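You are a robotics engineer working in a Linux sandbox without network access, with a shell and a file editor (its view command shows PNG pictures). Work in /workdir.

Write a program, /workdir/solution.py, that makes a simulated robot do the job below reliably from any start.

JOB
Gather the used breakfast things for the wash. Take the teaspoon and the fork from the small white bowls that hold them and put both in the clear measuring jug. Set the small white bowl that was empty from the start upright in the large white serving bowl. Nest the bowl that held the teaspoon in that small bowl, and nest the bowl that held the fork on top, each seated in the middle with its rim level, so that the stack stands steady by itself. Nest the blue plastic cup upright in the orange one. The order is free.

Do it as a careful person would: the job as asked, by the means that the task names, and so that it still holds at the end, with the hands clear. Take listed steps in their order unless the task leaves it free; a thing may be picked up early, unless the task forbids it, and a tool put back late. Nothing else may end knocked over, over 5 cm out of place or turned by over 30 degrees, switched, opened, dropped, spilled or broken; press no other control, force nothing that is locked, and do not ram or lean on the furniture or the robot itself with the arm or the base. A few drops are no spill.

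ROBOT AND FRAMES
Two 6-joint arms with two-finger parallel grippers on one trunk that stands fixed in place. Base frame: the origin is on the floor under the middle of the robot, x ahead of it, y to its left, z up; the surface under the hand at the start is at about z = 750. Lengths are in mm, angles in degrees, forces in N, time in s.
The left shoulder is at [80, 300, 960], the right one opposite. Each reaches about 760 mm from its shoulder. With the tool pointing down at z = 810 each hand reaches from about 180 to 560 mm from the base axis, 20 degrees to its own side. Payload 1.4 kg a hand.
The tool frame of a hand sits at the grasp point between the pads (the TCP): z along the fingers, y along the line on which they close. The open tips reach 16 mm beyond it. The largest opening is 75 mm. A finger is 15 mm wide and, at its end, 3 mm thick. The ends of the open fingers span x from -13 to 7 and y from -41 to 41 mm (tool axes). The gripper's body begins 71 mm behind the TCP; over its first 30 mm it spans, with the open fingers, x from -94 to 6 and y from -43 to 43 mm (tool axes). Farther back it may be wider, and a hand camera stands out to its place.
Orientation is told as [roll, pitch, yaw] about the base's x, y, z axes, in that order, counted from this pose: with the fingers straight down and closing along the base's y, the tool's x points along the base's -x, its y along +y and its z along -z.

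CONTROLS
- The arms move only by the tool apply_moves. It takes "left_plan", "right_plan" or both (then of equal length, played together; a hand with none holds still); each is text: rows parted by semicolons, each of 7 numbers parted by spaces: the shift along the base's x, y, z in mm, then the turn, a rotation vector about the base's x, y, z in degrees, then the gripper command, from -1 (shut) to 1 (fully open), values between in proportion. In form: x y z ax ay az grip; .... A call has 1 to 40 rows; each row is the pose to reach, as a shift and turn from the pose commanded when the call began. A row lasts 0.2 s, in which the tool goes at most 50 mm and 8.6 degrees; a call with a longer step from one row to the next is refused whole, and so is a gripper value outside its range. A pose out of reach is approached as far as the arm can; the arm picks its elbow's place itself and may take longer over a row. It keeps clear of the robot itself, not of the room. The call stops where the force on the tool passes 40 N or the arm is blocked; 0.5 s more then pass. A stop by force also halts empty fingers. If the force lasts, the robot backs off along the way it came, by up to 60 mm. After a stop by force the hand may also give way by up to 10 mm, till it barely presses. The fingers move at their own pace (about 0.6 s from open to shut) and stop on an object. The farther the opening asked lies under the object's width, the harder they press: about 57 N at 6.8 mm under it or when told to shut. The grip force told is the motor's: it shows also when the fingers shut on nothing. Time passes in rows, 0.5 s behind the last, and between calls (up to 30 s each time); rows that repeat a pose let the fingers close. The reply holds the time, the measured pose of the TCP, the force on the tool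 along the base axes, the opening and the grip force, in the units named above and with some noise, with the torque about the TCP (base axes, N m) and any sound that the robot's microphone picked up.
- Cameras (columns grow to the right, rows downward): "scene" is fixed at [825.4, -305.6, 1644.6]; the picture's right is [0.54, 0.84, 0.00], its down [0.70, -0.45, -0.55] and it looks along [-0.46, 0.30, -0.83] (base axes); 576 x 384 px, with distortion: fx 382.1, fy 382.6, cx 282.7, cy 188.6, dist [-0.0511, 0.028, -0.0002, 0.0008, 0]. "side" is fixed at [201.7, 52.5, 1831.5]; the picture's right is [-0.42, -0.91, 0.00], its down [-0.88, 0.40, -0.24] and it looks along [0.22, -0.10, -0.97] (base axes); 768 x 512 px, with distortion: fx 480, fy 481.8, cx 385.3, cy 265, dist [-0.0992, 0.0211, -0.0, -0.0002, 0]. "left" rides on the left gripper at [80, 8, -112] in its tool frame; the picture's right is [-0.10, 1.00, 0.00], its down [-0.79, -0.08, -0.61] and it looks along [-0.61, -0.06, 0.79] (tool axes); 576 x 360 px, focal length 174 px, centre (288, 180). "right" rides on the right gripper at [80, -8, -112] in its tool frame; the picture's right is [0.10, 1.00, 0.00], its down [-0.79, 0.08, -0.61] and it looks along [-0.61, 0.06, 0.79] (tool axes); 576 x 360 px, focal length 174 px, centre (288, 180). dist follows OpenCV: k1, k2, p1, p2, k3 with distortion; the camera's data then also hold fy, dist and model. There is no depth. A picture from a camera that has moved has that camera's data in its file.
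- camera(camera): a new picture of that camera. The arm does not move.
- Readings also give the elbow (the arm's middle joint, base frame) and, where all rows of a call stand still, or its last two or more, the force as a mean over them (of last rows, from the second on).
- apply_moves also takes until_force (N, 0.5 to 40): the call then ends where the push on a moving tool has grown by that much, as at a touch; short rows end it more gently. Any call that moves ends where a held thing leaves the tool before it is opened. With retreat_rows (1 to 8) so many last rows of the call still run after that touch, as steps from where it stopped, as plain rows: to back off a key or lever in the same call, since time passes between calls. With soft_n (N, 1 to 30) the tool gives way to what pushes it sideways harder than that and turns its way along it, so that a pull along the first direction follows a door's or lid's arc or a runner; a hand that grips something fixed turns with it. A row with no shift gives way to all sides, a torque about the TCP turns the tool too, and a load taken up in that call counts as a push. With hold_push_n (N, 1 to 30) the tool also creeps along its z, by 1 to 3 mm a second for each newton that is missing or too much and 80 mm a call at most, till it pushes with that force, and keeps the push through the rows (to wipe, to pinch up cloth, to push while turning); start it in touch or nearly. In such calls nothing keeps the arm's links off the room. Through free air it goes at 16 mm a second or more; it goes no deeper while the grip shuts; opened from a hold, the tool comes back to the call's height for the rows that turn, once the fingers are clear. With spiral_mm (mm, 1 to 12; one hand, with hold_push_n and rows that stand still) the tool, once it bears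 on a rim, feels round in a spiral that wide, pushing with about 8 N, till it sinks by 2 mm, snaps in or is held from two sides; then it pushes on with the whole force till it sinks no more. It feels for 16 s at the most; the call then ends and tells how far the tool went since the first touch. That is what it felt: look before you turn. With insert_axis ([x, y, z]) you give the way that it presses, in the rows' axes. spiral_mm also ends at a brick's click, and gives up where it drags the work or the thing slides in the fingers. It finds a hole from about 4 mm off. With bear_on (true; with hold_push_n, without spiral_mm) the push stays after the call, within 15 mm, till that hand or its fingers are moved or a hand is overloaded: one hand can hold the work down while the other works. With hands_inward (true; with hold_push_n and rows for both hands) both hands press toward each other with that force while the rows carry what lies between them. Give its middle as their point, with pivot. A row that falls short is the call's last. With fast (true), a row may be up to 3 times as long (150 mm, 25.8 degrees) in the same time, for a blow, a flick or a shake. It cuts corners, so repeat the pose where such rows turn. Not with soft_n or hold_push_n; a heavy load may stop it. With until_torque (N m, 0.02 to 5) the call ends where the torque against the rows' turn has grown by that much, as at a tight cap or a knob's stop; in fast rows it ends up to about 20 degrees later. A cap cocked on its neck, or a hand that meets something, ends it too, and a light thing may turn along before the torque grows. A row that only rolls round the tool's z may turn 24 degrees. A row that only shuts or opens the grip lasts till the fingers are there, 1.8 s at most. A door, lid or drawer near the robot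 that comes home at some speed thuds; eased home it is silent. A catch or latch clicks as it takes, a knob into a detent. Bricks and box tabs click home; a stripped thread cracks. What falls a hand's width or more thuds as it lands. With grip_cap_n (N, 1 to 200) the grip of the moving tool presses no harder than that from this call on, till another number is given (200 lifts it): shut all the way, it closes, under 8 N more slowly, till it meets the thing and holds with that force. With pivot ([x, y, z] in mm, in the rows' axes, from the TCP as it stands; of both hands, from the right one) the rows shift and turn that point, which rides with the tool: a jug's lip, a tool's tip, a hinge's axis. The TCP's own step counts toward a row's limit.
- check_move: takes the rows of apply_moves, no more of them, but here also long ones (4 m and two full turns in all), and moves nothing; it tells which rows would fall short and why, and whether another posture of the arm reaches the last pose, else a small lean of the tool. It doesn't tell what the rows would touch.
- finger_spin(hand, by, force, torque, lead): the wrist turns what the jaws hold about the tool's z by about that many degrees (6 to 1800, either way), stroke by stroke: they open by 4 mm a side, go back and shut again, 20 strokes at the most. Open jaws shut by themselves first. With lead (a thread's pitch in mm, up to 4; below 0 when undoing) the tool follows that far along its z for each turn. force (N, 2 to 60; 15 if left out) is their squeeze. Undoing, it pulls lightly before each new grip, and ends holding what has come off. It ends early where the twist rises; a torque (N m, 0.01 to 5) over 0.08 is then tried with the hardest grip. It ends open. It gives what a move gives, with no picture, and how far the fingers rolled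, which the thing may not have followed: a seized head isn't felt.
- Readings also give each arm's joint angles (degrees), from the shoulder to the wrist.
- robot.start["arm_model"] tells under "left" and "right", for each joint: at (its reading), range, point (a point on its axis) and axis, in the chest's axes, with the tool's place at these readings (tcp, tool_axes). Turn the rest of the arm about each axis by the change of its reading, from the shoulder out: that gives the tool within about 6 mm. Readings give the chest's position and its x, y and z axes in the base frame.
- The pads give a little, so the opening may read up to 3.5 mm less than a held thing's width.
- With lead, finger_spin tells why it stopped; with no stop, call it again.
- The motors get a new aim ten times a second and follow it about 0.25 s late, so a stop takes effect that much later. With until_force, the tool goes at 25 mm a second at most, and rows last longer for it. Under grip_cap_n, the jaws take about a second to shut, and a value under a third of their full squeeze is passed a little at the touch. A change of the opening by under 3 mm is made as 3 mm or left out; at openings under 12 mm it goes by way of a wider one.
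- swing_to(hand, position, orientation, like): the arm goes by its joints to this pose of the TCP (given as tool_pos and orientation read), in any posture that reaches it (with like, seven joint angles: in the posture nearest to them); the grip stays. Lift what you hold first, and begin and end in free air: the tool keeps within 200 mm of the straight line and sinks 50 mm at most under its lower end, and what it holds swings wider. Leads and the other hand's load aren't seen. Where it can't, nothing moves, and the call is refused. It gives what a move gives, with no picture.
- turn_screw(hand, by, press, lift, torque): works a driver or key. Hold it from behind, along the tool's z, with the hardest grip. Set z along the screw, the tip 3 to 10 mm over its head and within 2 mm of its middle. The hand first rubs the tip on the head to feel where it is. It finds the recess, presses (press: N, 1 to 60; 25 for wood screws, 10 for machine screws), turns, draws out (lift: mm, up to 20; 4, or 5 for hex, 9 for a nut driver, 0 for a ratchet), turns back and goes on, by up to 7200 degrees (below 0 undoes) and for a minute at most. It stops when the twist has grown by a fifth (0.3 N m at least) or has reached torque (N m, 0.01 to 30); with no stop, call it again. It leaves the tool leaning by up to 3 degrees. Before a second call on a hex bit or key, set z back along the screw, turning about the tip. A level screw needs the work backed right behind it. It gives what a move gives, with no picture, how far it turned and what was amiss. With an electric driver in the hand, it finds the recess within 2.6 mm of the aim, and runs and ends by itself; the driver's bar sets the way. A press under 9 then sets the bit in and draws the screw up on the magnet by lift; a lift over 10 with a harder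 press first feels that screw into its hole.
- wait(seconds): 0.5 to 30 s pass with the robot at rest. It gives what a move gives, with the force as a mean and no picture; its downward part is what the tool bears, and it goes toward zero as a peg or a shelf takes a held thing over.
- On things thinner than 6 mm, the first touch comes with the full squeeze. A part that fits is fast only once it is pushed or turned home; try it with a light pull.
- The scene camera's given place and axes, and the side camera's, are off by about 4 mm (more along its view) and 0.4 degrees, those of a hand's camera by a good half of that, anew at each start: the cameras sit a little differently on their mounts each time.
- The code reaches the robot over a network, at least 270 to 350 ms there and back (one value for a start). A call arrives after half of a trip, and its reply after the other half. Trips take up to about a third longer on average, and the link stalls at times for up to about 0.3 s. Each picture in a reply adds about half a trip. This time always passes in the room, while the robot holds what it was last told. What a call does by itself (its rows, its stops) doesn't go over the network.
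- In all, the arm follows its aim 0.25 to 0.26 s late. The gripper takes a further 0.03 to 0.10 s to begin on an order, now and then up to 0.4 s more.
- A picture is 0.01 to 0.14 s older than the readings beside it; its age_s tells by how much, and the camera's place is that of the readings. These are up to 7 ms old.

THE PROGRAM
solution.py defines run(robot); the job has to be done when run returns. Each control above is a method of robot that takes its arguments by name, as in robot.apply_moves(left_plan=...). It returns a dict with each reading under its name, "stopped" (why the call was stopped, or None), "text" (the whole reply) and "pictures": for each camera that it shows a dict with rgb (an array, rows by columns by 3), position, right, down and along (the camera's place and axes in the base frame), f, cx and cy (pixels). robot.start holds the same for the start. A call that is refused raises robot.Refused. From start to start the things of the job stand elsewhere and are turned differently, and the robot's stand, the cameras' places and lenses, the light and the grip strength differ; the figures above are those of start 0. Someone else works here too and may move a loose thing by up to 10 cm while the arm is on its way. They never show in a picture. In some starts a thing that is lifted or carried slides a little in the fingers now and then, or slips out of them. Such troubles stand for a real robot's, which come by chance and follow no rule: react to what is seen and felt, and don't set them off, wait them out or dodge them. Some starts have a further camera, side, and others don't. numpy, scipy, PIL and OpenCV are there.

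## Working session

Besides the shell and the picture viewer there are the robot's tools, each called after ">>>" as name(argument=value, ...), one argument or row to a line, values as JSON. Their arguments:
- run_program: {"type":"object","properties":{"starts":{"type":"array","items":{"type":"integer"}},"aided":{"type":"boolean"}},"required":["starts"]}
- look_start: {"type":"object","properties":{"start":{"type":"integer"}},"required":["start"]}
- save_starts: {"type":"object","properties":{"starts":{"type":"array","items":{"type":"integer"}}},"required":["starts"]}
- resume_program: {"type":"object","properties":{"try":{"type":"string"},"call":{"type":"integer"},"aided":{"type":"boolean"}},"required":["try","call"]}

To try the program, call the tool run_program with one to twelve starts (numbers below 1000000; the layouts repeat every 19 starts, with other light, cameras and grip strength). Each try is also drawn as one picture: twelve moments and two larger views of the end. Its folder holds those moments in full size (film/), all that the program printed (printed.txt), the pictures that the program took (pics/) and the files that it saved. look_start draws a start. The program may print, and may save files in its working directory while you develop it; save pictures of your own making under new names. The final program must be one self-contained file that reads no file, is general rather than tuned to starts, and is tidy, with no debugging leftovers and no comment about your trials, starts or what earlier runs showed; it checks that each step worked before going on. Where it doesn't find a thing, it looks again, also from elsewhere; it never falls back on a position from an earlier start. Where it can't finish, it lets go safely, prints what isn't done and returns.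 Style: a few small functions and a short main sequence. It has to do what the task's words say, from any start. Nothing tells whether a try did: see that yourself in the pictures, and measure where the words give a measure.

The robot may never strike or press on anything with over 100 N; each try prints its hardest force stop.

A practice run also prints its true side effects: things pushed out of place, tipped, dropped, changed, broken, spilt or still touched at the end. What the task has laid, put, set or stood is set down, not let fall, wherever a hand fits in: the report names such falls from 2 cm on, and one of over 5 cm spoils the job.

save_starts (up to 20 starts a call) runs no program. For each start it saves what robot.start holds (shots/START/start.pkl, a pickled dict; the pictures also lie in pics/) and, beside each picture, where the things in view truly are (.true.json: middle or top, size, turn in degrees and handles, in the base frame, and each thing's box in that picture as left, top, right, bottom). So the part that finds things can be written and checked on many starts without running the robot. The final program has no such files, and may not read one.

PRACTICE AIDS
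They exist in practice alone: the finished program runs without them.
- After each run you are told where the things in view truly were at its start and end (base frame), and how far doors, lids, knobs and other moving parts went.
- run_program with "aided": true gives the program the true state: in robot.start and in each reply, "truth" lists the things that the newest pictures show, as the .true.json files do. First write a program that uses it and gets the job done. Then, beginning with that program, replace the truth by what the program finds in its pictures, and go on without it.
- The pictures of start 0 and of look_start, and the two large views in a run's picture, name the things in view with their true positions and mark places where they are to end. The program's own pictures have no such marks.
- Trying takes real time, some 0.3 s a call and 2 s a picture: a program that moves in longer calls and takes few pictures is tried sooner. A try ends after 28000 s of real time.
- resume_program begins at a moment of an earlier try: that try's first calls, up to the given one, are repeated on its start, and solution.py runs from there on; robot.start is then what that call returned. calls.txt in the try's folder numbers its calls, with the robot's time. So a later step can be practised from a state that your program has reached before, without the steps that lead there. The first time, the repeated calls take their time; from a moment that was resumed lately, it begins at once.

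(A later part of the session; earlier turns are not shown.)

```bash
cd /workdir; cat runs/043_start130/printed.txt; ls -la --time-style=full-iso runs/043_start130 runs/043_start131 runs/043_start132 runs/043_start133 runs/043_start134 runs/043_start135 runs/043_start136; ls -la --time-style=full-iso runs/043_start130/pics | tail -8; tail -50 runs/043_start130/calls.txt | head -40
```

```text
runs/043_start130:
total 1720
drwxr-xr-x   4 agent agent    4096 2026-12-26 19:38:48.268621939 +0000 .
drwxr-xr-x 183 agent agent    4096 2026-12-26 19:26:34.364586854 +0000 ..
-rw-r--r--   1 agent agent    5710 1970-01-01 00:00:00.000000000 +0000 calls.txt
drwxr-xr-x   2 agent agent    4096 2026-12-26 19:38:46.600621859 +0000 film
-rw-r--r--   1 agent agent 1655170 1970-01-01 00:00:00.000000000 +0000 film.png
drwxr-xr-x   2 agent agent   12288 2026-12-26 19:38:27.000620922 +0000 pics
-rw-r--r--   1 agent agent       0 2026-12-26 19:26:11.280794772 +0000 printed.txt
-rw-r--r--   1 agent agent   67568 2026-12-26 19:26:10.965868043 +0000 solution.py

runs/043_start131:
total 1748
drwxr-xr-x   4 agent agent    4096 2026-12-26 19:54:32.176667063 +0000 .
drwxr-xr-x 183 agent agent    4096 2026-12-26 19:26:34.364586854 +0000 ..
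-rw-r--r--   1 agent agent    9880 1970-01-01 00:00:00.000000000 +0000 calls.txt
drwxr-xr-x   2 agent agent    4096 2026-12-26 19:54:32.128667061 +0000 film
-rw-r--r--   1 agent agent 1674213 1970-01-01 00:00:00.000000000 +0000 film.png
drwxr-xr-x   2 agent agent   20480 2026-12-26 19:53:54.124665244 +0000 pics
-rw-r--r--   1 agent agent       0 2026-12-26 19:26:11.030531199 +0000 printed.txt
-rw-r--r--   1 agent agent   67568 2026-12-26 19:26:10.710666042 +0000 solution.py

runs/043_start132:
total 1716
drwxr-xr-x   4 agent agent    4096 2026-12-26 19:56:06.252671561 +0000 .
drwxr-xr-x 183 agent agent    4096 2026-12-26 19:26:34.364586854 +0000 ..
-rw-r--r--   1 agent agent   10348 1970-01-01 00:00:00.000000000 +0000 calls.txt
drwxr-xr-x   2 agent agent    4096 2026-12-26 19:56:06.204671559 +0000 film
-rw-r--r--   1 agent agent 1640836 1970-01-01 00:00:00.000000000 +0000 film.png
drwxr-xr-x   2 agent agent   20480 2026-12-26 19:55:30.844669868 +0000 pics
-rw-r--r--   1 agent agent       0 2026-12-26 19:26:32.680586773 +0000 printed.txt
-rw-r--r--   1 agent agent   67568 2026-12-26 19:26:32.319940473 +0000 solution.py

runs/043_start133:
total 112
drwxr-xr-x   4 agent agent  4096 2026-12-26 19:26:10.632585719 +0000 .
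drwxr-xr-x 183 agent agent  4096 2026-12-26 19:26:34.364586854 +0000 ..
drwxr-xr-x   2 agent agent 20480 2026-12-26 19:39:25.900623738 +0000 .link
drwxr-xr-x   2 agent agent 12288 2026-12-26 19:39:25.900623738 +0000 pics
-rw-r--r--   1 agent agent     0 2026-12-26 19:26:10.600585717 +0000 printed.txt
-rw-r--r--   1 agent agent 67568 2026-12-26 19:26:10.272179169 +0000 solution.py

runs/043_start134:
total 1752
drwxr-xr-x   4 agent agent    4096 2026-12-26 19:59:46.376682084 +0000 .
drwxr-xr-x 183 agent agent    4096 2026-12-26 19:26:34.364586854 +0000 ..
-rw-r--r--   1 agent agent   11717 1970-01-01 00:00:00.000000000 +0000 calls.txt
drwxr-xr-x   2 agent agent    4096 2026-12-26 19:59:46.328682082 +0000 film
-rw-r--r--   1 agent agent 1674097 1970-01-01 00:00:00.000000000 +0000 film.png
drwxr-xr-x   2 agent agent   20480 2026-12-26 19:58:50.344679406 +0000 pics
-rw-r--r--   1 agent agent       0 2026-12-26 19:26:34.736586871 +0000 printed.txt
-rw-r--r--   1 agent agent   67568 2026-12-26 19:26:34.380343733 +0000 solution.py

runs/043_start135:
total 108
drwxr-xr-x   4 agent agent  4096 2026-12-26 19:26:32.372586758 +0000 .
drwxr-xr-x 183 agent agent  4096 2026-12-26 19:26:34.364586854 +0000 ..
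drwxr-xr-x   2 agent agent 20480 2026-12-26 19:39:28.572623866 +0000 .link
drwxr-xr-x   2 agent agent 12288 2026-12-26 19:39:28.504623862 +0000 pics
-rw-r--r--   1 agent agent     0 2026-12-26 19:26:32.241453096 +0000 printed.txt
-rw-r--r--   1 agent agent 67568 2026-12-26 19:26:31.904586736 +0000 solution.py

runs/043_start136:
total 1644
drwxr-xr-x   4 agent agent    4096 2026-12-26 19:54:44.372667647 +0000 .
drwxr-xr-x 183 agent agent    4096 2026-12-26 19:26:34.364586854 +0000 ..
-rw-r--r--   1 agent agent    9894 1970-01-01 00:00:00.000000000 +0000 calls.txt
drwxr-xr-x   2 agent agent    4096 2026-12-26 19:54:44.308667643 +0000 film
-rw-r--r--   1 agent agent 1566717 1970-01-01 00:00:00.000000000 +0000 film.png
drwxr-xr-x   2 agent agent   20480 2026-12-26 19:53:56.936665379 +0000 pics
-rw-r--r--   1 agent agent       0 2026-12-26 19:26:10.845327123 +0000 printed.txt
-rw-r--r--   1 agent agent   67568 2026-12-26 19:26:10.493967069 +0000 solution.py
-rw-r--r-- 1 agent agent    273 1970-01-01 00:00:00.000000000 +0000 289_side.json
-rw-r--r-- 1 agent agent 672050 1970-01-01 00:00:00.000000000 +0000 289_side.png
-rw-r--r-- 1 agent agent    273 1970-01-01 00:00:00.000000000 +0000 292_scene.json
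-rw-r--r-- 1 agent agent 369046 1970-01-01 00:00:00.000000000 +0000 292_scene.png
-rw-r--r-- 1 agent agent    273 1970-01-01 00:00:00.000000000 +0000 293_side.json
-rw-r--r-- 1 agent agent 671610 1970-01-01 00:00:00.000000000 +0000 293_side.png
-rw-r--r-- 1 agent agent    197 1970-01-01 00:00:00.000000000 +0000 294_left.json
-rw-r--r-- 1 agent agent 337063 1970-01-01 00:00:00.000000000 +0000 294_left.png
221 362.4 s apply_moves
222 364.0 s apply_moves
223 365.6 s apply_moves
224 366.6 s apply_moves
225 366.9 s camera
226 367.4 s camera
227 367.9 s camera
228 370.9 s apply_moves
229 371.9 s apply_moves
230 375.4 s apply_moves
231 376.5 s apply_moves
232 376.8 s camera
233 377.2 s camera
234 377.7 s camera
235 378.2 s camera
236 381.4 s apply_moves
237 382.5 s apply_moves
238 382.8 s camera
239 383.2 s camera
240 383.7 s camera
241 386.5 s apply_moves
242 387.6 s apply_moves
243 387.9 s camera
244 388.3 s camera
245 388.8 s camera
246 393.0 s apply_moves
247 394.0 s apply_moves
248 394.3 s camera
249 394.7 s camera
250 395.2 s camera
251 398.1 s apply_moves
252 399.1 s apply_moves
253 399.4 s camera
254 399.9 s camera
255 400.3 s camera
256 403.4 s apply_moves
257 404.4 s apply_moves
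258 405.8 s apply_moves
259 407.2 s apply_moves
260 408.2 s apply_moves
```

View /workdir/runs/043_start130/film.png

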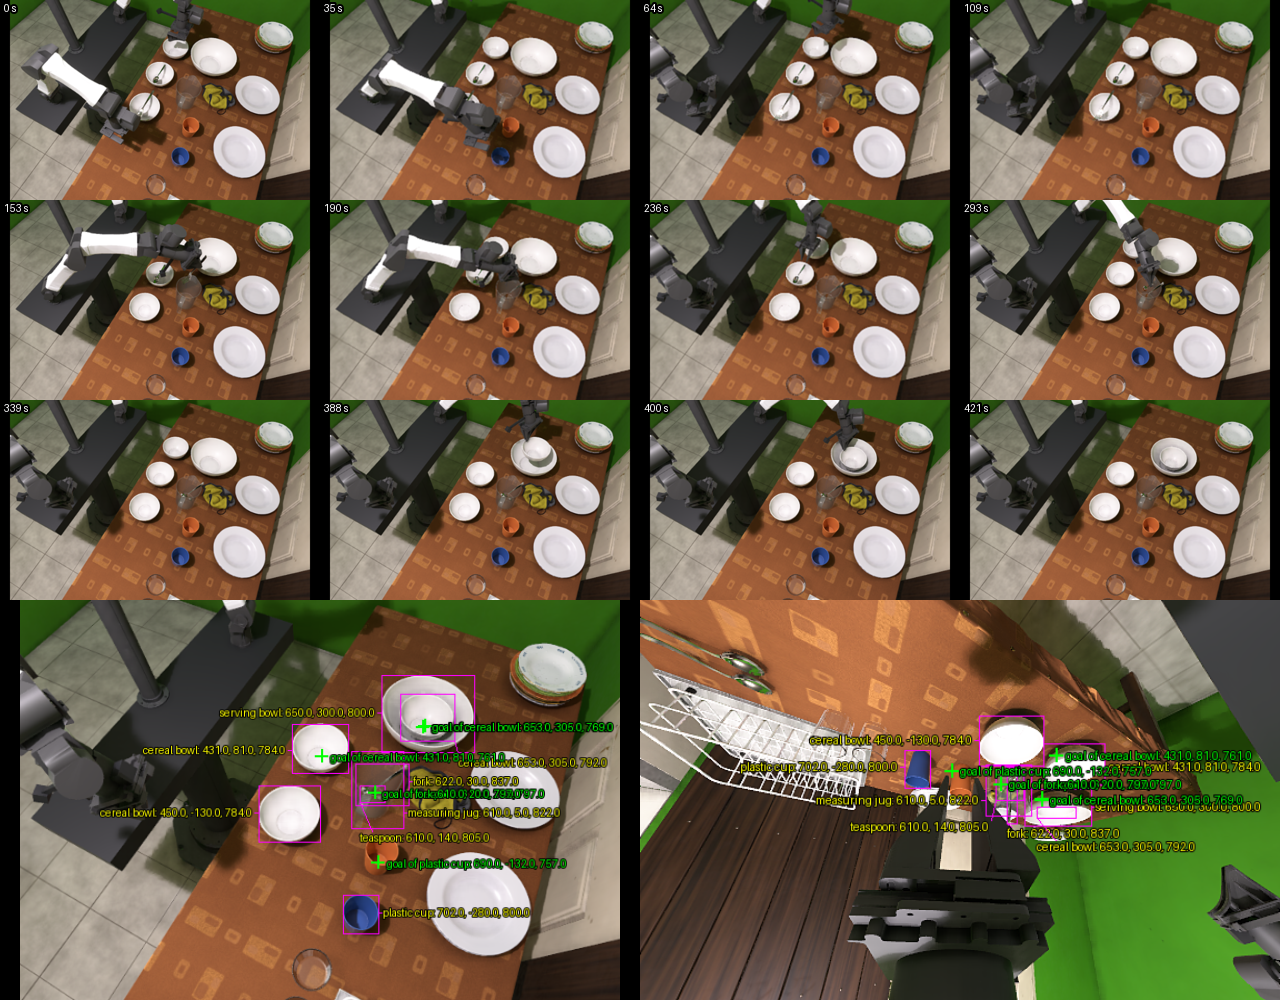

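```bash
cd /workdir; sed -n 1,420p solution.py
```

```text
"""Gathers the breakfast things: the cutlery into the jug, the bowls into a stack, one cup into the other.

Every vessel is a known shape whose outline is fitted to the pictures; the same fit tells how far the cameras and the
hands are from where they are read. Each thing is taken, put in its place and checked there. Lengths are in mm, and
"axes" is a matrix whose columns are a body's axes in the base frame.
"""
from collections import namedtuple
from contextlib import suppress
from itertools import permutations, product

import cv2
import numpy as np
from scipy.linalg import block_diag
from scipy.spatial.transform import Rotation

TABLE = 750.0
ABOVE_ALL = TABLE + 185
X, Y, UP = np.eye(3)
RANDOM = np.random.default_rng(0)

# The robot. The third joint of the readings is not used by the arm.
TOOL_DOWN = np.diag([-1.0, 1.0, -1.0])
HAND_CAMERA = np.array([80, 0, -112])
JOINTS = [0, 1, 3, 4, 5, 6]
JOINT_PLAY = np.radians([0.25, 0.8, 0.45, 0.33, 0.38, 0.32])
STRETCHED_ELBOW = np.radians(34)
# In tool axes. A finger's sections: z, span in x, thickness. The slide, the motor and the camera: spans in x, y and z.
FINGER = [(16, (-4, 3), 3), (0, (-13, 7), 6), (-35, (-27, 7), 14), (-71, (-60, 7), 24)]
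HAND = [((-94, 7), (-45, 45), (-71, -101)), ((-76, -12), (-32, 32), (-101, -150)), ((72, 108), (-24, 24), (-105, -142))]

# Vessels: depth below the rim, outer radius.
BOWL = [(0, 73.6), (1.2, 75), (8, 74), (18, 71.5), (28, 68), (38, 62.5), (48, 55), (58, 44), (67, 31)]
SERVING_BOWL = [(0, 123), (2, 125), (12, 123), (26, 119.5), (41, 113), (56, 104), (71, 90.5), (85, 73.5), (99, 50)]
CUP = [(0, 36.3), (1, 36.5), (50, 32.6), (100, 28.5)]
JUG = [(0, 59.7), (1, 60), (72, 54), (145, 48)]
GLASS = [(0, 39.5), (1, 40), (46, 36), (92, 32)]
# Cutlery, from the handle's end to the tip: way from the grip toward the head, height, half width.
TEASPOON = [(-26, -1, 4), (-2, 0, 4), (32, 6, 2.6), (53, 10, 2), (66, 9, 2.5), (74, 7, 10), (88, 6, 14), (101, 6, 12),
            (112, 7, 4)]
FORK = [(-64, -3, 5.5), (-12, 0, 5), (23, 0, 3.2), (46, -3, 3), (58, -5, 7), (72, -6, 11), (100, 1, 12), (130, 15, 10)]
# How well a thing has to match the pictures to count as seen.
LEAST_SHARE = {"white": 0.38, "blue": 0.28, "orange": 0.25, "clear": 0.18, "steel": 0.25}
# How far a vessel's pose may be off: shifts in mm and turns in radians, in its own axes.
ON_TABLE = np.array([6, 6, 0.2, 0.002, 0.002, 0.002])
ANYHOW = np.array([4, 4, 4, 0.06, 0.06, 0.06])

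Match = namedtuple("Match", "share centre axes")


class Trouble(Exception):
    """A step did not go as planned."""


# Geometry

def length(v):
    return np.linalg.norm(v, axis=-1)


def unit(v):
    return v / np.maximum(length(v)[..., None], 1e-9)


def bearing(v):
    return np.degrees(np.arctan2(v[1], v[0]))


def ramp(value, low, high):
    return np.clip((value - low) / (high - low), 0, 1)


def grid(*values):
    return [v.ravel() for v in np.meshgrid(*values, indexing="ij")]


def box(xs, ys, zs):
    return np.stack(grid(xs, ys, zs), 1).astype(float)


def ring(count):
    angle = np.linspace(0, 2 * np.pi, count, endpoint=False)
    return np.stack([np.cos(angle), np.sin(angle), 0 * angle], 1)


def resample(rows, run, marks):
    return np.stack([np.interp(marks, run, column) for column in rows.T], -1)


def apply(matrix, v):
    return (matrix @ np.asarray(v, float)[..., None])[..., 0]


def as_axes(vectors):
    return Rotation.from_matrix(np.array(vectors).T).as_matrix()


def turn(vector):
    """Rotation matrices from rotation vectors of any leading shape."""
    return Rotation.from_rotvec(vector.reshape(-1, 3)).as_matrix().reshape(vector.shape + (3,))


def about(axis, degrees):
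    return turn(np.radians(degrees)[..., None] * axis)


def turn_between(start, end):
    """Rotation vectors that take the axes start to the axes end."""
    change = end @ np.swapaxes(start, -1, -2)
    return Rotation.from_matrix(change.reshape(-1, 3, 3)).as_rotvec().reshape(change.shape[:-1])


def placed(points, centres, axes):
    """Points of a body's own frame in the base frame, for each of the body's poses."""
    return centres[..., None, :] + points @ np.swapaxes(axes, -1, -2)


def moved(twists, lever):
    """Twists (rows of a shift and a turn) as they act on a point at the end of that lever."""
    return np.hstack([twists[:, :3] + np.cross(twists[:, 3:], lever), twists[:, 3:]])


# Where to search: the squares of the table, the shifts within one, the tilts of a fallen vessel, places to look at.
TILES = box([330, 530, 730], np.arange(-500, 501, 200), [0])
SHIFTS = np.pad(box(*[np.arange(-104, 105, 4)] * 2, [0]), ((0, 0), (0, 3)))
TILTS = turn(np.radians([tilt for tilt in box(*[np.arange(-48, 49, 12)] * 2, [0]) if length(tilt) < 50]))
LOOKOUTS = box([450, 650], [-300, 0, 300], [TABLE + 150])


# What carries the cameras

class Stand:
    """A fixed camera. error holds the shift and the turn that give its true pose."""

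    def __init__(self, name, picture):
        self.name, self.place = name, np.array(picture["position"])
        self.error, self.first_rgb = np.zeros(6), None

    def correct(self, place, axes):
        return place + self.error[:3], turn(self.error[3:]) @ axes

    def twists(self, point):
        return moved(np.eye(6), point - self.place)


class Arm:
    """q holds the joint readings, aim their command, error the joints' offsets and a shift that give the true pose."""

    def __init__(self, robot, name):
        model, chest = robot.start["arm_model"][name], np.array(robot.start["chest position"])
        self.robot, self.name = robot, name
        self.pivots, self.spindles = np.array(model["point"])[JOINTS] + chest, unit(np.array(model["axis"])[JOINTS])
        self.tcp, self.tool = np.array(model["tcp"]) + chest, as_axes(model["tool_axes"])
        self.low, self.high = np.radians(np.add(model["range"], [2, -2]))[JOINTS].T
        self.low[2] = STRETCHED_ELBOW
        self.error, self.lag, self.grip, self.load = np.zeros(9), np.zeros(6), 75, None
        self.q = self.zero = np.radians(model["at"])[JOINTS]
        self.read(robot.start)
        self.aim = self.seen_at = self.q

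    def forward(self, q, error=np.zeros(9)):
        """The tool's place and axes, the joints' places, and the Jacobian (turns scaled by 200 mm)."""
        axes, shift, pivots, spindles = np.eye(3) + 0 * q[..., :1, None], error[6:], [], []
        for i, (pivot, spindle) in enumerate(zip(self.pivots, self.spindles)):
            pivots.append(axes @ pivot + shift)
            spindles.append(axes @ spindle)
            axes = axes @ turn(spindle * (q[..., i, None] + error[i] - self.zero[i]))
            shift = pivots[-1] - axes @ pivot
        place, pivots, spindles = axes @ self.tcp + shift, np.stack(pivots, -2), np.stack(spindles, -2)
        jacobian = np.concatenate([np.cross(spindles, place[..., None, :] - pivots), 200 * spindles], -1)
        return place, axes @ self.tool, pivots, jacobian

    def solve(self, place, axes, error, seed):
        """Joint readings for tool poses, and by how much they miss."""
        q, low = np.broadcast_to(seed, place.shape[:-1] + (6,)), np.minimum(self.low, seed)
        for _ in range(20):
            now, now_axes, _, jacobian = self.forward(q, error)
            miss = np.concatenate([place - now, 200 * turn_between(now_axes, axes)], -1)
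            damping = (20 + length(miss) ** 2 / 2)[..., None, None] * np.eye(6)
            normal, pull = jacobian @ np.swapaxes(jacobian, -1, -2) + damping, jacobian @ miss[..., None]
            stuck = np.where(np.linalg.solve(normal, pull)[..., 0] > 0, q >= self.high, q <= low)
            q = np.clip(q + np.linalg.solve(normal + 1e12 * stuck[..., None] * np.eye(6), pull)[..., 0], low, self.high)
        return q, length(miss)

    def slack(self, place, axes):
        """Degrees left to the nearest joint limit; negative out of reach."""
        q, miss = self.solve(place, axes, self.error, self.zero)
        return np.degrees(np.minimum(q - self.low, self.high - q)).min(-1) - miss

    def pose(self):
        return self.forward(self.q, self.error)[:2]

    def correct(self, place, axes):
        """The true pose of what rides on the hand, from the pose that is read."""
        (read, read_axes, *_), (true, true_axes) = self.forward(self.q), self.pose()
        return true + true_axes @ read_axes.T @ (place - read), true_axes @ read_axes.T @ axes

    def twists(self, point):
        """How each part of the error shifts and turns what rides on the hand."""
        place, _, _, jacobian = self.forward(self.q, self.error)
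        return moved(np.vstack([jacobian / np.repeat([1, 200], 3), np.eye(3, 6)]), point - place)

    def doubt(self, degrees, shift):
        """The covariance of joint offsets that leave the tool's place as it is, and of shifts."""
        offsets = np.radians(degrees)[:, None] * np.hstack([np.eye(6), -self.forward(self.q)[3][:, :3]])
        return offsets.T @ offsets + np.diag([0] * 6 + [shift ** 2] * 3)

    def read(self, reply):
        """Takes over the readings. Returns how far a joint has turned since the last ones."""
        place, before = np.array(reply[self.name + "_tool_pos"]), self.q
        axes = Rotation.from_euler("xyz", reply[self.name + "_orientation"], degrees=True).as_matrix() @ TOOL_DOWN
        self.q = self.solve(place, axes, np.zeros(9), np.radians(reply[self.name + "_joint angles"])[JOINTS])[0]
        self.opening = reply[self.name + "_opening"]
        if self.load:
            self.load.follow()
        return np.degrees(np.abs(self.q - before).max())

    def play(self, aims):
        """One call through these commanded postures. Returns how far a joint has turned in it."""
        places, axes = self.forward(np.vstack([self.aim, aims]))[:2]
        rows = np.hstack([places - places[0], np.degrees(turn_between(axes[0], axes))])[1:]
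        plan = "; ".join(" ".join(f"{value:.2f}" for value in [*row, self.grip / 37.5 - 1]) for row in rows)
        reply = self.robot.apply_moves(**{self.name + "_plan": plan})
        stopped = reply["stopped"] or ("out of reach" if "out of reach" in reply["text"] else "")
        turned, self.aim = self.read(reply), aims[-1]
        if stopped:
            self.aim, self.lag = self.q, np.zeros(6)
        if self.load and (self.opening < 0.6 or "left the tool" in stopped):
            stopped = f"the {self.load.name} is not in the fingers"
            self.load.lose()
        if stopped:
            raise Trouble(stopped)
        return turned

    def sag(self):
        """How far the joints rest off their command beyond their play; no more than the load can cause."""
        most = np.radians(3.5 if isinstance(self.load, Vessel) else 0.8)
        return np.clip(self.aim - self.q - self.lag, -most, most)

    def follow(self, postures, pace=1.0):
        """Goes through joint postures; each joint is led by its sag and by the play that its friction gives it."""
        aims, sag = [self.aim], self.sag()
        play = JOINT_PLAY + np.abs(sag) / 5 * bool(self.load)
        for before, posture in zip([self.q, *postures], postures):
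            self.lag = np.clip(self.lag + 10 * (posture - before), -play, play)
            aims.append(np.clip(posture + sag + self.lag, self.low - 0.02, self.high + 0.02))
        self.sweep(np.array(aims), pace)

    def sweep(self, aims, pace):
        """Plays commanded postures at an even pace, and waits till the arm is at rest."""
        places, axes = self.forward(aims)[:2]
        rows = np.maximum(length(np.diff(places, axis=0)) / 26, length(turn_between(axes[:-1], axes[1:])) / 0.09)
        run = np.r_[0, rows.cumsum()]
        aims = resample(aims, run, np.linspace(0, run[-1], int(run[-1] / pace) + 2))
        for first in range(1, len(aims), 32):
            self.play(aims[first:first + 32])
        for _ in range(6):
            if self.play(aims[-1:]) < 0.5:
                break

    def line(self, place, axes=None, pace=0.5):
        start, start_axes = self.pose()
        share = np.linspace(0, 1, 2 + int(length(place - start) / 25))[1:, None]
        spin = turn_between(start_axes, start_axes if axes is None else axes)
        path = start + share * (place - start), turn(share * spin) @ start_axes
        self.follow(self.solve(*path, self.error, self.q)[0], pace)

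    def shift(self, way):
        self.line(self.pose()[0] + way)

    def unload(self):
        """Leaves the load's weight to what it stands on, so that the hand doesn't spring up as it opens."""
        self.sweep(np.array([self.aim, self.q + self.lag]), 0.3)

    def jaws(self, opening):
        self.grip = opening
        self.play(np.array([self.aim, self.aim]))


def hand_parts(opening):
    """The corners of the hand's convex parts in tool axes: two fingers, the slide, the motor, the camera."""
    finger = np.vstack([box(xs, [opening / 2, opening / 2 + thickness], [z]) for z, xs, thickness in FINGER])
    return [finger * [1, -1, 1], finger] + [box(*spans) for spans in HAND]


def hand_skin(opening):
    """Points spread over the hand and the camera's stalk, in tool axes."""
    points = [np.linspace(finger[:-4], finger[4:], 5).reshape(-1, 3) for finger in hand_parts(opening)[:2]]
    points += [box(*(np.linspace(*span, count) for span, count in zip(spans, (5, 5, 2)))) for spans in HAND]
    return np.vstack(points + [np.linspace([-10, 0, -130], [72, 0, -125], 5)])


# Things

class Thing:
    """centre and axes are its pose: the one it was laid in, carried along by the arm that holds it, plus its error.

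    It is lost while its place is not known, and upset from a fall or a knock on till it has been set down properly.
    """

    def __init__(self, name):
        self.name, self.arm, self.inside, self.home, self.taken_from = name, None, None, None, None
        self.lay(np.zeros(3), np.eye(3))
        self.lost, self.upset = True, False

    def frame(self):
        return self.arm.pose() if self.arm else (np.zeros(3), np.eye(3))

    def lay(self, centre, axes, arm=None):
        if self.arm:
            self.arm.load = None
        if arm:
            arm.load = self
        self.arm, self.error, self.lost = arm, np.zeros(6), False
        origin, frame = self.frame()
        self.laid = frame.T @ (centre - origin), frame.T @ axes
        self.follow()

    def lose(self):
        self.lay(self.centre, self.axes)
        self.lost, self.upset, self.inside = True, True, None

    def follow(self):
        origin, frame = self.frame()
        self.centre = origin + frame @ (self.laid[0] + self.laid[1] @ self.error[:3])
        self.axes = frame @ self.laid[1] @ turn(self.error[3:])

    def hold(self):
        """The tool's pose in the thing's own frame."""
        place, axes = self.frame()
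        return self.axes.T @ (place - self.centre), self.axes.T @ axes

    def containers(self):
        return [self.inside, *self.inside.containers()] if self.inside else []


class Vessel(Thing):
    """centre is the middle of the rim; seat is the height of its rim over that of the vessel it is to stand in."""
    open_to_take, open_to_leave, leeway, highest_release = 36, 15, 3.5, 10

    def __init__(self, name, colour, profile, seat=None):
        super().__init__(name)
        self.colour, self.profile, self.seat = colour, profile, seat
        self.depths, self.radii = np.array(profile, float).T
        self.height = self.depths[-1]

    def radius(self, depth):
        return np.interp(depth, self.depths, self.radii)

    def surface(self, count=72):
        """Rings on the outer wall; the second one is the rim's outer edge."""
        rings = self.radii[:, None, None] * ring(count) - self.depths[:, None, None] * UP
        return placed(rings.reshape(-1, 3), self.centre, self.axes)

    def rim(self, count=72):
        return self.surface(count)[count:2 * count]

    def twists(self, point):
        return moved(block_diag(self.axes.T, self.axes.T), point - self.centre)

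    def distance(self, points):
        """How far these points are from its wall; the jug's handle may be on any side."""
        own = (points - self.centre) @ self.axes
        depth, out = -own[..., 2], length(own[..., :2])
        wall = np.maximum(-depth, np.abs(out - self.radius(depth) + 2) - 2)
        handle = np.maximum(8 - depth, np.abs(out - 80) - 22) + 3
        return np.minimum(wall, handle) if self.profile is JUG else wall

    def covers(self, point):
        return length((point - self.centre)[..., :2]) < self.radii[0]

    def ground(self, points):
        """The height of its inside under these points."""
        out = length(points[..., :2] - self.centre[:2])
        depth = np.interp(out + 5, self.radii[:0:-1], self.depths[:0:-1])
        return np.where(out < self.radii[1], self.centre[2] + 1 - np.minimum(depth, self.height - 8), TABLE)

    def slides(self):
        """The twists by which it may slide and swing between the pads."""
        place, axes = self.hold()
        twists = block_diag(axes.T * [[4], [1], [5]], axes.T * [[0.15], [0.12], [0.04]])
        return moved(twists, -place - 10 * axes[:, 2])

    def grips(self):
        """Ways to pinch the rim: the tool's poses in the vessel's frame, and how awkward they are."""
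        wall, depth = (17, 17) if self.profile is BOWL else (5, 13)
        lean, side = grid([10, 20, 30, 40, 48, 56, 64], [-1, 1])
        axes = about(Y, wall) @ about(UP, 90 * side) @ about(Y, -lean) @ TOOL_DOWN
        tips = [self.radius(depth) - 0.5, 0, -depth] + np.outer(0.65 * depth * np.tan(np.radians(lean)) * side, Y)
        return tips - 16 * axes[..., 2], axes, lean / 3 + np.maximum(lean - 45, 0) / 2

    def sides(self):
        """Turns about itself that leave it as it is for the fingers, and how awkward they are."""
        return about(UP, np.arange(0, 360, 10)), 0

    def seats(self, target, arm):
        """Poses from the target's rim in which to leave it, the ways up from there, and how awkward they are."""
        highest_rim = max(vessel.centre[2] for vessel in [target, *target.containers()])
        rise = highest_rim - target.centre[2] + self.height - self.seat + 25
        spring_on_landing = 2 * unit((target.centre - arm.pivots[0]) * [1, 1, 0]) * (self.profile is BOWL)
        return np.tile(self.seat * UP - spring_on_landing, (36, 1)), self.sides()[0], np.tile(rise * UP, (36, 1)), 0

    def stages(self, top):
        """The heights over its seat at which to look on the way down."""
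        return self.height - self.seat + 12, self.height - self.seat - 15, 12, -2

    def seated(self, target):
        """Whether it was set down upright in the middle of the target, all the way down."""
        offset, tilt = self.centre - target.centre, np.degrees(length(self.axes[:2, 2]))
        centred = length(offset[:2]) < (9 if target.profile is SERVING_BOWL else 6)
        return self.inside is target and not self.upset and centred and abs(offset[2] - self.seat) < 5 and tilt < 3.5


class Utensil(Thing):
    """centre is the grip on the handle; the first axis points to the head, the third off the upper face.

    strokes are the short lines of its outline, where edges should be, and some beyond its ends, where none should.
    """
    open_to_take, open_to_leave, leeway, highest_release = 26, 20, 8, 40

    def __init__(self, name, stations):
```

```bash
cd /workdir; sed -n 420,900p solution.py
```

```text
    def __init__(self, name, stations):
        super().__init__(name)
        stations = np.array(stations, float)
        self.stations = resample(stations, stations[:, 0], np.linspace(*stations[[0, -1], 0], 30))
        self.roll(0)

    def roll(self, degrees):
        """Lays out its shape, rolled that far about the first axis."""
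        (along, height, width), (_, across, off) = self.stations.T, about(X, degrees).T
        self.spine, self.middle = np.outer(along, X) + np.outer(height, off), (along[0] + along[-1]) / 2 * X
        sides = [self.spine + np.outer(side * width, across) for side in (-1, 1)]
        border = np.vstack([sides[0], sides[1][::-1]])
        beyond = np.vstack([side[[0, 0, -1, -1]] + np.outer([-8, -14, 8, 14], X) for side in sides])
        self.strokes = np.vstack([border, beyond - 2.5 * X]), np.vstack([np.roll(border, 1, 0), beyond + 2.5 * X])
        self.worth = np.r_[np.ones(len(border)), -np.ones(len(beyond))]
        self.margin = np.vstack([border + 5 * step for step in np.vstack([np.eye(3), -np.eye(3)])])

    def surface(self, count=None):
        return placed(self.spine, self.centre, self.axes)

    def distance(self, points):
        own = (points - self.centre) @ self.axes
        return length(own - np.clip(own, self.spine[0] * X, self.spine[-1] * X)) - 10

    def midpoint(self):
        return self.centre + self.axes @ self.middle

    def grips(self):
        angle, along = grid([-12, 0, 8, 16, 24, 32, 45], [0, 8, 18, 32])
        axes = about(Y, -angle) @ about(UP, 180) @ TOOL_DOWN
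        return resample(self.spine, self.spine[:, 0], along) - 5 * axes[..., 2], axes, along / 3

    def sides(self):
        roll = np.arange(-40, 41, 10)
        return about(X, roll), (roll / 9) ** 2

    def seats(self, jug, arm):
        """Head down, with the tip as near the floor as may be and the handle leaning away from the arm."""
        swing, lean, farthest, aside, height = grid(
            np.arange(-45, 46, 15), [6, 14, 22, 30], [-26, 5], [-20, 0, 20], [16, 25, 38, 54, 75])
        heading = about(UP, bearing(jug.centre - arm.pivots[0]) + swing)
        axes = heading @ about(Y, 90 + lean) @ about(X, 180)
        ahead = np.clip(32 - 133 * np.tan(np.radians(lean)), -30 + np.abs(aside) / 3, farthest)
        tips = apply(heading, np.c_[ahead, aside, 0 * aside])
        centres = tips + np.outer(height - jug.height, UP) - axes @ self.spine[-1]
        awkward = np.abs(swing) / 20 - lean / 4 + np.abs(aside) / 5
        awkward += np.interp(height, [16, 25, 54, 75], [0, 12, 115, 150])
        return centres, axes, np.outer(jug.height + 31 - height, UP) - 0.3 * tips, awkward

    def stages(self, top):
        return top * np.array([0.9, 0.6, 0.3, 0.13, 0])

    def seated(self, jug):
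        return self.inside is jug


# Pictures

class View:
    """A picture. clear marks the pixels that the robot doesn't hide, fit counts each vessel's outline points."""

    def __init__(self, mount, picture):
        self.mount = mount
        self.given = np.array(picture["position"], float), as_axes([picture[key] for key in ("right", "down", "along")])
        self.place, self.axes = mount.correct(*self.given)
        self.focal = np.array([picture["f"], picture.get("fy", picture["f"])])
        self.middle, self.dist = np.array([picture["cx"], picture["cy"]]) - 0.5, picture.get("dist", np.zeros(5))
        self.rgb = cv2.GaussianBlur(np.asarray(picture["rgb"], np.float32), (0, 0), 0.7)
        self.clear = np.pad(np.ones(np.subtract(self.rgb.shape[:2], 4), np.float32), 2)
        self.tints, self.grains, self.fit, self.good = {}, {}, {}, True

    def project(self, points):
        x, y, z = np.moveaxis((points - self.place) @ self.axes, -1, 0)
        z = np.maximum(z, np.hypot(x, y) / 3 + 1)
        x, y = x / z, y / z
        k1, k2, p1, p2, k3 = self.dist
        r2 = np.minimum(x * x + y * y, 1.5)
        gain = 1 + r2 * (k1 + r2 * (k2 + r2 * k3))
        bent = [x * gain + 2 * p1 * x * y + p2 * (r2 + 2 * x * x), y * gain + 2 * p2 * x * y + p1 * (r2 + 2 * y * y)]
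        return np.stack(bent, -1) * self.focal + self.middle

    def colours(self, pixels, blur):
        """Logarithms of red, green and blue, so that differences don't depend on the light."""
        if blur not in self.tints:
            self.tints[blur] = cv2.GaussianBlur(np.log(self.rgb + 10), (0, 0), blur / 2.5)
        return sample(self.tints[blur], pixels)

    def along(self, pixels, directions, blur):
        """Near 1 where a clear edge runs in that direction, near -1 where one crosses it."""
        if blur not in self.grains:
            down, right = np.gradient(np.log(self.rgb + 10), axis=(0, 1))
            grain = np.stack([right ** 2 - down ** 2, 2 * right * down], -1).sum(2)
            strength = (right ** 2 + down ** 2).sum(2, keepdims=True)
            self.grains[blur] = cv2.GaussianBlur(grain / (strength + 0.01), (0, 0), blur)
        x, y = np.moveaxis(unit(directions), -1, 0)
        return (sample(self.grains[blur], pixels) * np.stack([y * y - x * x, -2 * x * y], -1)).sum(-1)

    def share(self, vessels):
        """How much of these vessels' outlines lay on edges in the last fit."""
        on, seen = sum((self.fit.get(vessel, 0) for vessel in vessels), np.array([0.01, 0.02]))
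        return on / seen

    def cover(self, points):
        """The pixels that a convex body covers."""
        image = np.zeros_like(self.clear)
        if ((points - self.place) @ self.axes[:, 2]).min() > 5:
            cv2.fillConvexPoly(image, cv2.convexHull(np.int32(self.project(points) + 0.5)), 1)
        return image


def traced(views, vessel):
    """How much of a vessel's outline lay on edges in these views."""
    on, seen = sum((view.fit.get(vessel, 0) for view in views), np.array([0.01, 0.01]))
    return on / seen


def sample(image, pixels):
    flat = np.float32(pixels).reshape(-1, pixels.shape[-2], 2)
    return cv2.remap(image, flat, None, cv2.INTER_LINEAR).reshape(pixels.shape[:-1] + image.shape[2:])


def outward(pixels):
    """Outward normals of a closed curve."""
    normals = unit((np.roll(pixels, -1, 0) - np.roll(pixels, 1, 0)) @ [[0, -1], [1, 0]])
    return normals * np.sign((normals * (pixels - pixels.mean(0))).sum())


def outline(view, vessel, count):
    """Points where the view's rays graze the vessel, and the picture's outward normals there."""
    mesh = vessel.surface()
    hull = cv2.convexHull(np.float32(view.project(mesh)), returnPoints=False)[:, 0]
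    corners = mesh[np.r_[hull, hull[0]]]
    run = np.r_[0, length(np.diff(corners, axis=0)).cumsum()]
    points = resample(corners, run, np.linspace(0, run[-1], count, endpoint=False))
    return points, outward(view.project(points))


def contrast(colour, inner, outer):
    """From 0 to 1: how well the colours on both sides of an outline suit a vessel of that colour."""
    red, green, blue = np.moveaxis(inner, -1, 0)
    paler, step = blue - outer[..., 2], length(inner - outer)
    if colour == "white":
        return ramp(np.maximum(paler, -0.7 * paler), 0.03, 0.5) * ramp(blue - red, -0.7, -0.4) * ramp(blue, 3.4, 3.9)
    if colour == "blue":
        return ramp(step, 0.1, 0.7) * ramp(blue - red, -0.2, 0.1)
    if colour == "orange":
        return ramp(step, 0.1, 0.5) * ramp(red - green, 0.4, 0.6)
    return ramp(paler, 0.02, 0.2) * ramp(blue - red, -0.1, -0.25)


def likeness(view, vessel, mask, blur, twists):
    """How much of a vessel's outline and rim matches the picture, and how much is in sight, for each twist."""
    points, normals = outline(view, vessel, 40)
    points = np.vstack([points, vessel.rim(24)])
    pixels = view.project(points + twists[:, None, :3] + np.cross(twists[:, None, 3:], points - vessel.centre))
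    border, rim = pixels[:, :40], pixels[:, 40:]
    colours = contrast(vessel.colour, *(view.colours(border + side * blur * normals, blur) for side in (-1, 1)))
    lines = [view.along(curve, np.roll(curve, 1, 1) - np.roll(curve, -1, 1), blur / 2.8) for curve in (border, rim)]
    seen = sample(mask, np.hstack([border, pixels]))
    return np.array([(np.hstack([colours, *lines]) * seen).mean(1), seen.mean(1)])


def utensil_likeness(view, utensil, mask, blur, centres, axes):
    """How much of a utensil's outline lies along edges that end with it, and how much is in sight, for each pose."""
    starts, ends = (view.project(placed(points, centres, axes)) for points in utensil.strokes)
    seen = sample(mask, (starts + ends) / 2) * ramp(length(ends - starts), 0, 4)
    along = view.along((starts + ends) / 2, ends - starts, blur)
    along = np.where(utensil.worth > 0, along, np.maximum(along, 0))
    return np.array([(along * seen) @ utensil.worth, seen @ np.maximum(utensil.worth, 0)]) / len(utensil.worth)


def edges(view, vessel, mask, reach):
    """Points of the outline and the near rim, their pixels' gain per mm, and how far off the picture's edges lie."""
    (points, normals), rim = outline(view, vessel, 120), vessel.rim()
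    near = ((view.project(points) - view.project(rim)[:, None]) * normals).sum(2).min(1) > 2 * reach + 1
    points, normals = np.vstack([points, rim[near]]), np.vstack([normals, outward(view.project(rim))[near]])
    pixels, steps = view.project(points), np.arange(-reach - 0.5, reach + 0.6, 0.5)
    gain = apply(np.stack([view.project(points + d) - pixels for d in 0.1 * np.eye(3)], 1) * 10, normals)
    probes = pixels[:, None] + steps[:, None] * normals[:, None]
    change = np.gradient(sample(view.rgb, probes), axis=1) * (sample(mask, probes) > 0.99)[..., None]
    pale = vessel.colour in ("white", "clear")
    strength = np.abs(change[..., 2]) if pale else length(change) / 1.5
    favour = np.where(pale & (change[..., 2] > 0), 0.55, 1) * (1 - 0.4 * (steps / reach) ** 2)
    best = (np.minimum(strength, 6 + strength / 10) * favour)[:, 1:-1].argmax(1) + 1
    before, peak, after = (strength[np.arange(len(best)), best + k] for k in (-1, 0, 1))
    offsets = steps[best] + np.clip(0.25 * (before - after) / np.minimum(before - 2 * peak + after, -1e-3), -0.5, 0.5)
    offsets = np.where(peak > (0.8 if vessel.colour == "clear" else 1.5), offsets, 1000)
    seen = sample(mask, pixels[None])[0] > 0.99
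    return points[seen], gain[seen], offsets[seen]


def search(score, trials, spread, blurs):
    """Keeps the best trials and breeds new ones ever closer round them. Returns the best one and its score."""
    for blur in blurs:
        scores = np.concatenate([score(trials[first:first + 1000], blur) for first in range(0, len(trials), 1000)])
        best = trials[np.argsort(-scores)[:len(trials) // 30]]
        scatter = RANDOM.normal(size=(29 * len(best), len(spread))) * spread * blur / blurs[0]
        trials = np.vstack([best, best.repeat(29, 0) + scatter])
    return best[0], scores.max()


def robust_step(rows, offsets, reach, information, pull):
    """A least-squares step that explains the offsets but for outliers; and the information that it rests on."""
    step = np.zeros(rows.shape[1])
    for _ in range(6):
        weight = 1 / (1 + ((offsets - rows @ step) / (reach / 2.5)) ** 2) ** 2 / reach ** 2
        total = rows.T @ (weight[:, None] * rows) + information
        step = np.linalg.solve(total, rows.T @ (weight * offsets) + information @ pull)
    return step, total


# What is known of the scene

class World:
    """A Kalman filter over the errors of the fixed cameras, of the arms and of the vessels' poses."""

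    def __init__(self, robot):
        pictures = robot.start["pictures"]
        self.robot = robot
        self.arms = [Arm(robot, name) for name in ("left", "right")]
        self.stands = [Stand(name, pictures[name]) for name in ("scene", "side") if name in pictures]
        self.serving = Vessel("serving bowl", "white", SERVING_BOWL)
        self.bowls = [Vessel("small bowl", "white", BOWL) for _ in range(3)]
        self.blue, self.orange = Vessel("blue cup", "blue", CUP, seat=44), Vessel("orange cup", "orange", CUP)
        self.jug, self.glass = Vessel("jug", "clear", JUG), Vessel("glass", "clear", GLASS)
        self.vessels = [self.serving, *self.bowls, self.blue, self.orange, self.jug]
        self.cutlery = [Utensil("teaspoon", TEASPOON), Utensil("fork", FORK)]
        doubts = {stand: np.diag([5, 5, 7, 0.008, 0.008, 0.008]) ** 2 for stand in self.stands}
        doubts.update({arm: arm.doubt([1, 2.5, 2.5, 2.5, 1.5, 3], 5) for arm in self.arms})
        doubts.update({vessel: np.diag(ON_TABLE ** 2) for vessel in self.vessels})
        ends = np.cumsum([len(doubt) for doubt in doubts.values()])
        self.slot = {part: slice(end - len(doubts[part]), end) for part, end in zip(doubts, ends)}
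        self.cov = block_diag(*doubts.values())

    def standing(self):
        return [vessel for vessel in self.vessels if not vessel.lost and not vessel.arm]

    def doubt(self, part):
        """That part's own block of the covariance."""
        return self.cov[self.slot[part], self.slot[part]]

    def loosen(self, part, doubt):
        self.cov[self.slot[part], self.slot[part]] += doubt

    def lay(self, thing, centre, axes, doubt, arm=None):
        thing.lay(centre, axes, arm)
        if thing in self.slot:
            self.cov[self.slot[thing]], self.cov[:, self.slot[thing]] = 0, 0
            self.loosen(thing, np.diag(doubt ** 2))

    def state(self):
        return np.concatenate([part.error for part in self.slot])

    def adopt(self, state, views):
        for part, slot in self.slot.items():
            part.error = state[slot]
        for thing in self.vessels + self.cutlery:
            thing.follow()
        for view in views:
            view.place, view.axes = view.mount.correct(*view.given)

    def motion(self, view, vessel):
        """How each part of the state shifts and turns a vessel, as seen from the view."""
        rows = np.zeros((len(self.cov), 6))
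        for part, sign in ((vessel, 1), (vessel.arm, 1), (view.mount, -1)):
            if part:
                rows[self.slot[part]] += sign * part.twists(vessel.centre)
        return rows

    def picture(self, mount):
        """A new picture, with the robot masked out."""
        view = View(mount, self.robot.camera(camera=mount.name)["pictures"][mount.name])
        for arm in self.arms:
            place, axes, pivots, _ = arm.forward(arm.q, arm.error)
            for part in hand_parts(arm.opening)[:4]:
                margin = np.sign(part - part.mean(0)) * (2 if arm is mount else 8)
                view.clear *= 1 - view.cover(placed(part + margin, place, axes))
            for link in zip(pivots[1:], pivots[2:]) if arm is not mount else []:
                view.clear *= 1 - view.cover(np.vstack([end + box(*[(-35, 35)] * 3) for end in link]))
        return view

    def masks(self, view):
        """For each vessel, the pixels where no other one hides it."""
        def remoteness(vessel):
            if vessel.arm:
                return 0
            return remoteness(vessel.inside) - 0.1 if vessel.inside else length(vessel.centre - view.place)

        free, masks = view.clear, {}
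        for vessel in sorted((vessel for vessel in self.vessels if not vessel.lost), key=remoteness):
            masks[vessel] = free
            for container in vessel.containers():
                wall = view.cover(container.surface()) - view.cover(container.surface()[:144])
                masks[vessel] = masks[vessel] * (1 - wall)
            free = free if vessel.colour == "clear" else free - masks[vessel] * view.cover(vessel.surface())
        return masks

    def unexplained(self, view, thing):
        """The pixels whose edges are not those of another known thing."""
        mask = view.clear.copy()
        for vessel in self.standing():
            if thing not in [vessel, *vessel.containers()]:
                rings = np.int32(view.project(vessel.surface()) + 0.5).reshape(-1, 72, 2)
                curves = [cv2.convexHull(rings.reshape(-1, 2)), *rings[[0, -1] if vessel.colour == "clear" else [0]]]
                cv2.polylines(mask, curves, True, 0, int(2 + 6 * view.focal[0] / length(vessel.centre - view.place)))
        for other in self.cutlery:
            if other is not thing and not other.lost:
                mask *= 1 - view.cover(placed(other.margin, other.centre, other.axes))
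        return mask

    def refine(self, views, state, prior):
        """Fits a state to the pictures' edges. Returns how many lie on the outlines, the state and its covariance."""
        information = np.linalg.inv(self.cov)
        self.adopt(state, views)
        masks = [self.masks(view) for view in views]
        for reach in (5, 3.5, 2.5, 1.5, 1.5):
            rows, offsets = [np.zeros((0, len(state)))], [np.zeros(0)]
            for view, mask in zip(views, masks):
                for vessel in mask:
                    points, gain, offset = edges(view, vessel, mask[vessel], reach)
                    rows.append(np.hstack([gain, np.cross(points - vessel.centre, gain)]) @ self.motion(view, vessel).T)
                    offsets.append(offset)
                    view.fit[vessel] = np.array([(np.abs(offset) < 0.8).sum(), len(offset)]) / 120
            step, total = robust_step(np.vstack(rows), np.concatenate(offsets), reach, information, prior - state)
            state = state + step
            self.adopt(state, views)
        return sum(fit[0] for view in views for fit in view.fit.values()), state, np.linalg.inv(total)

    def seek(self, views, part, vessels):
        """The state with one part's error changed, within its doubt, so that these vessels match the pictures best."""
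        state, slot, spread = self.state(), self.slot[part], np.linalg.cholesky(self.doubt(part)).T
        sights = [(view, vessel, mask, spread @ self.motion(view, vessel)[slot])
                  for view in views for vessel, mask in self.masks(view).items() if vessel in vessels]

        def score(trials, blur):
            matched = sum(likeness(*sight, blur, trials @ twists)[0] for *sight, twists in sights)
            return matched - 0.002 * length(trials) ** 2

        trials = 1.4 * RANDOM.normal(size=(900, len(spread)))
        state[slot] += search(score, trials, np.full(len(spread), 0.5), (9, 6, 4, 2.5))[0] @ spread
        return state

    def age(self):
        """Lets the doubts grow, the more the farther an arm has moved."""
        for arm in self.arms:
            far, arm.seen_at = min(1, np.abs(arm.q - arm.seen_at).max() / 0.7), arm.q
            self.loosen(arm, arm.doubt(np.full(6, 0.2 + 0.4 * far), 0.7 + 2 * far))
        for vessel in self.vessels:
            doubt = ANYHOW / 3 if vessel.arm else ANYHOW / 6 if vessel.inside else ON_TABLE / 7
            self.loosen(vessel, np.diag(doubt ** 2))

    def look(self, *mounts):
        """Takes pictures, and corrects the state by those that match it."""
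        views = [self.picture(mount) for mount in mounts]
        self.age()
        prior, landmarks = self.state(), [vessel for vessel in self.standing() if vessel.colour != "clear"]
        best = self.refine(views, prior, prior)
        for vessel in self.vessels:
            if vessel.arm and traced(views, vessel) < 0.65:
                self.loosen(vessel, vessel.slides().T @ vessel.slides())
        searches = [([view], view.mount, landmarks) for view in views if view.share(landmarks) < 0.8]
        searches += [(views, v, [v]) for v in self.vessels if not v.lost and self.doubt(v)[3, 3] > 3e-4]
        for arguments in searches:
            best = max(best, self.refine(views, self.seek(*arguments), prior), key=lambda result: result[0])
            self.adopt(best[1], views)
        self.refine(views, best[1], prior)
        for view in views:
            view.good = view.share(landmarks) > 0.45
        self.cov = self.refine([view for view in views if view.good], best[1], prior)[2]
        self.adopt(self.state(), views)
        return views

    def look_all_round(self):
        return self.look(*self.stands, *self.arms)

    def in_reach(self, points):
        return np.min([length(points - arm.pivots[0]) for arm in self.arms], 0) < 770

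    def shifts_with_room(self, vessel, centre):
        """The shifts from there to places on the table that are within reach and not taken by another vessel."""
        centres = centre + SHIFTS[:, :3]
        free = self.in_reach(centres)
        for other in self.standing():
            if other is not vessel and not other.inside:
                free &= length(centres[:, :2] - other.centre[:2]) > vessel.radii[-1] + other.radii[0]
        return SHIFTS[free]

    def shows(self, views, vessel, least=0.2):
        """Whether the pictures show a vessel on the table where it is thought to be, and nowhere near more clearly."""
        shifts = np.vstack([np.zeros(6), self.shifts_with_room(vessel, vessel.centre)])
        matched, seen = sum(likeness(view, vessel, self.masks(view)[vessel], 2.5, shifts) for view in views)
        shares = matched / (np.maximum(seen, seen[0]) + 0.01)
        return seen[0] < 0.25 or shares[0] > max(least, shares.max() / (1.25 + 0.6 / len(views)))

    def ground(self, points):
        """The height of what lies under these points: the table or a vessel's inside."""
        near = [v for v in self.standing() if length(points[..., :2] - v.centre[:2]).min() < v.radii[1]]
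        return np.max([0 * points[..., 2] + TABLE] + [vessel.ground(points) for vessel in near], 0)

    def gaps(self, points, ignore=None):
        """How near each set of points comes to each known thing."""
        others = [t for t in [*self.cutlery, self.glass] if not t.lost and not t.arm and t is not ignore]
        gaps = [thing.distance(points).min(-1) for thing in self.standing() + others]
        return np.array(gaps or [np.full(points.shape[:-2], np.inf)])


# Searching pictures

def find_vessel(world, vessel, views, fallen=False):
    """The pose in which a vessel matches best: upright anywhere on the table, or at rest round where it fell."""
    stand_in, found = Vessel(vessel.name, vessel.colour, vessel.profile), []
    masks = [world.unexplained(view, vessel) for view in views]
    for spot, axes in product([vessel.centre], TILTS) if fallen else product(TILES, [np.eye(3)]):
        stand_in.lay(np.r_[spot[:2], TABLE + vessel.height], axes)
        if fallen:
            points = stand_in.surface(24) + SHIFTS[:, None, :3]
            shifts = SHIFTS + np.outer((world.ground(points) - points[..., 2]).max(1), np.r_[UP, 0, 0, 0])
        else:
            shifts = world.shifts_with_room(vessel, stand_in.centre)
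        if len(shifts):
            blur = 3 if fallen else 2.5
            matched, seen = sum(likeness(view, stand_in, mask, blur, shifts) for view, mask in zip(views, masks))
            shares = matched / (seen + 0.2 * len(views))
            found.append(Match(shares.max(), stand_in.centre + shifts[shares.argmax(), :3], axes))
    return max(found, key=lambda match: match.share)


def lying(world, utensil, trials):
    """Poses at rest on the table or on the vessels. A trial is x, y, heading, and a small extra height and pitch."""
    along = utensil.spine[:, 0]
    spine = resample(utensil.spine, along, np.linspace(along[0], along[-1], 60)) - utensil.middle
    middles, pitch = trials[:, :3] * [1, 1, 0], np.zeros(len(trials))
    for _ in range(4):
        points = placed(spine, middles, about(UP, trials[:, 2]) @ about(Y, pitch))
        handle, head = (world.ground(points) - points[..., 2]).reshape(-1, 2, 30).max(2).T
        pitch = pitch + np.degrees((handle - head) / np.ptp(along))
    axes = about(UP, trials[:, 2]) @ about(Y, pitch + trials[:, 4])
    return middles + np.outer((handle + head) / 2 + 1 + trials[:, 3], UP) - axes @ utensil.middle, axes


def leaning(world, utensil, trials):
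    """Poses in the jug, head down, against the wall. A trial is the tip's x and y, heading, extra height and roll."""
    tips = trials[:, :2] - world.jug.centre[:2]
    tips = np.c_[tips / np.maximum(1, length(tips) / 42)[:, None], 9 - world.jug.height + 2 * trials[:, 3]]
    heading = about(UP, trials[:, 2])
    along, across = (tips[:, None] @ heading)[:, 0, :2].T
    room = along + np.sqrt(53 ** 2 - across ** 2)
    lean = np.maximum(np.arctan2(room + 3, -tips[:, 2]), np.arcsin(room / np.ptp(utensil.spine[:, 0])))
    axes = heading @ about(Y, 90 - np.degrees(lean)) @ about(X, 36 * trials[:, 4])
    return world.jug.centre + tips - axes @ (utensil.spine[-1] * [1, 1, 0.3]), axes


def dangling(world, utensil, trials):
    """Poses between the pads. A trial is the slide along and across the handle, the swing, a turn aside and a roll."""
    place, axes = utensil.arm.pose()
    swing, slide = about(axes[:, 1], trials[:, 2]), apply(utensil.axes, trials[:, [0, 3, 1]] * [0.5, 0, 0.3])
    askew = about(UP, 0.6 * trials[:, 3]) @ about(X, 4 * trials[:, 4])
    return place + apply(swing, utensil.centre - place + slide), swing @ utensil.axes @ askew


def find_utensil(world, utensil, views, poses, near, spread, count=1800, odds=lambda centres, axes: 0):
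    """The pose in which a utensil matches best, of those whose trials begin with about these three numbers."""
    masks = [world.unexplained(view, utensil) for view in views]

    def score(trials, blur):
        pose = poses(world, utensil, trials)
        matched, seen = sum(utensil_likeness(view, utensil, mask, blur, *pose) for view, mask in zip(views, masks))
        strayed = length(trials[:, :3] - near) * (not utensil.lost)
        unlikely = 0.0007 * length(trials[:, 3:]) ** 2 + 0.002 * strayed
        return matched / (seen + 0.15 * len(views)) + odds(*pose) - unlikely

    scatter = RANDOM.uniform(-1, 1, (count, 5)) * np.r_[spread, 0, 0] * RANDOM.choice([0.2, 1, 1], (count, 1))
    best, share = search(score, np.r_[near, 0, 0] + scatter, [4, 4, 3, 2, 2], (3, 2.5, 2, 1.5, 1, 0.7, 0.7))
    return Match(share, *(part[0] for part in poses(world, utensil, best[None])))


def find_rolled(world, utensil, rolls, *how):
    """Like find_utensil, with each of these rolls; the best one is kept, and the first one is favoured."""
    matches = {}
    for roll in rolls:
        utensil.roll(roll)
```

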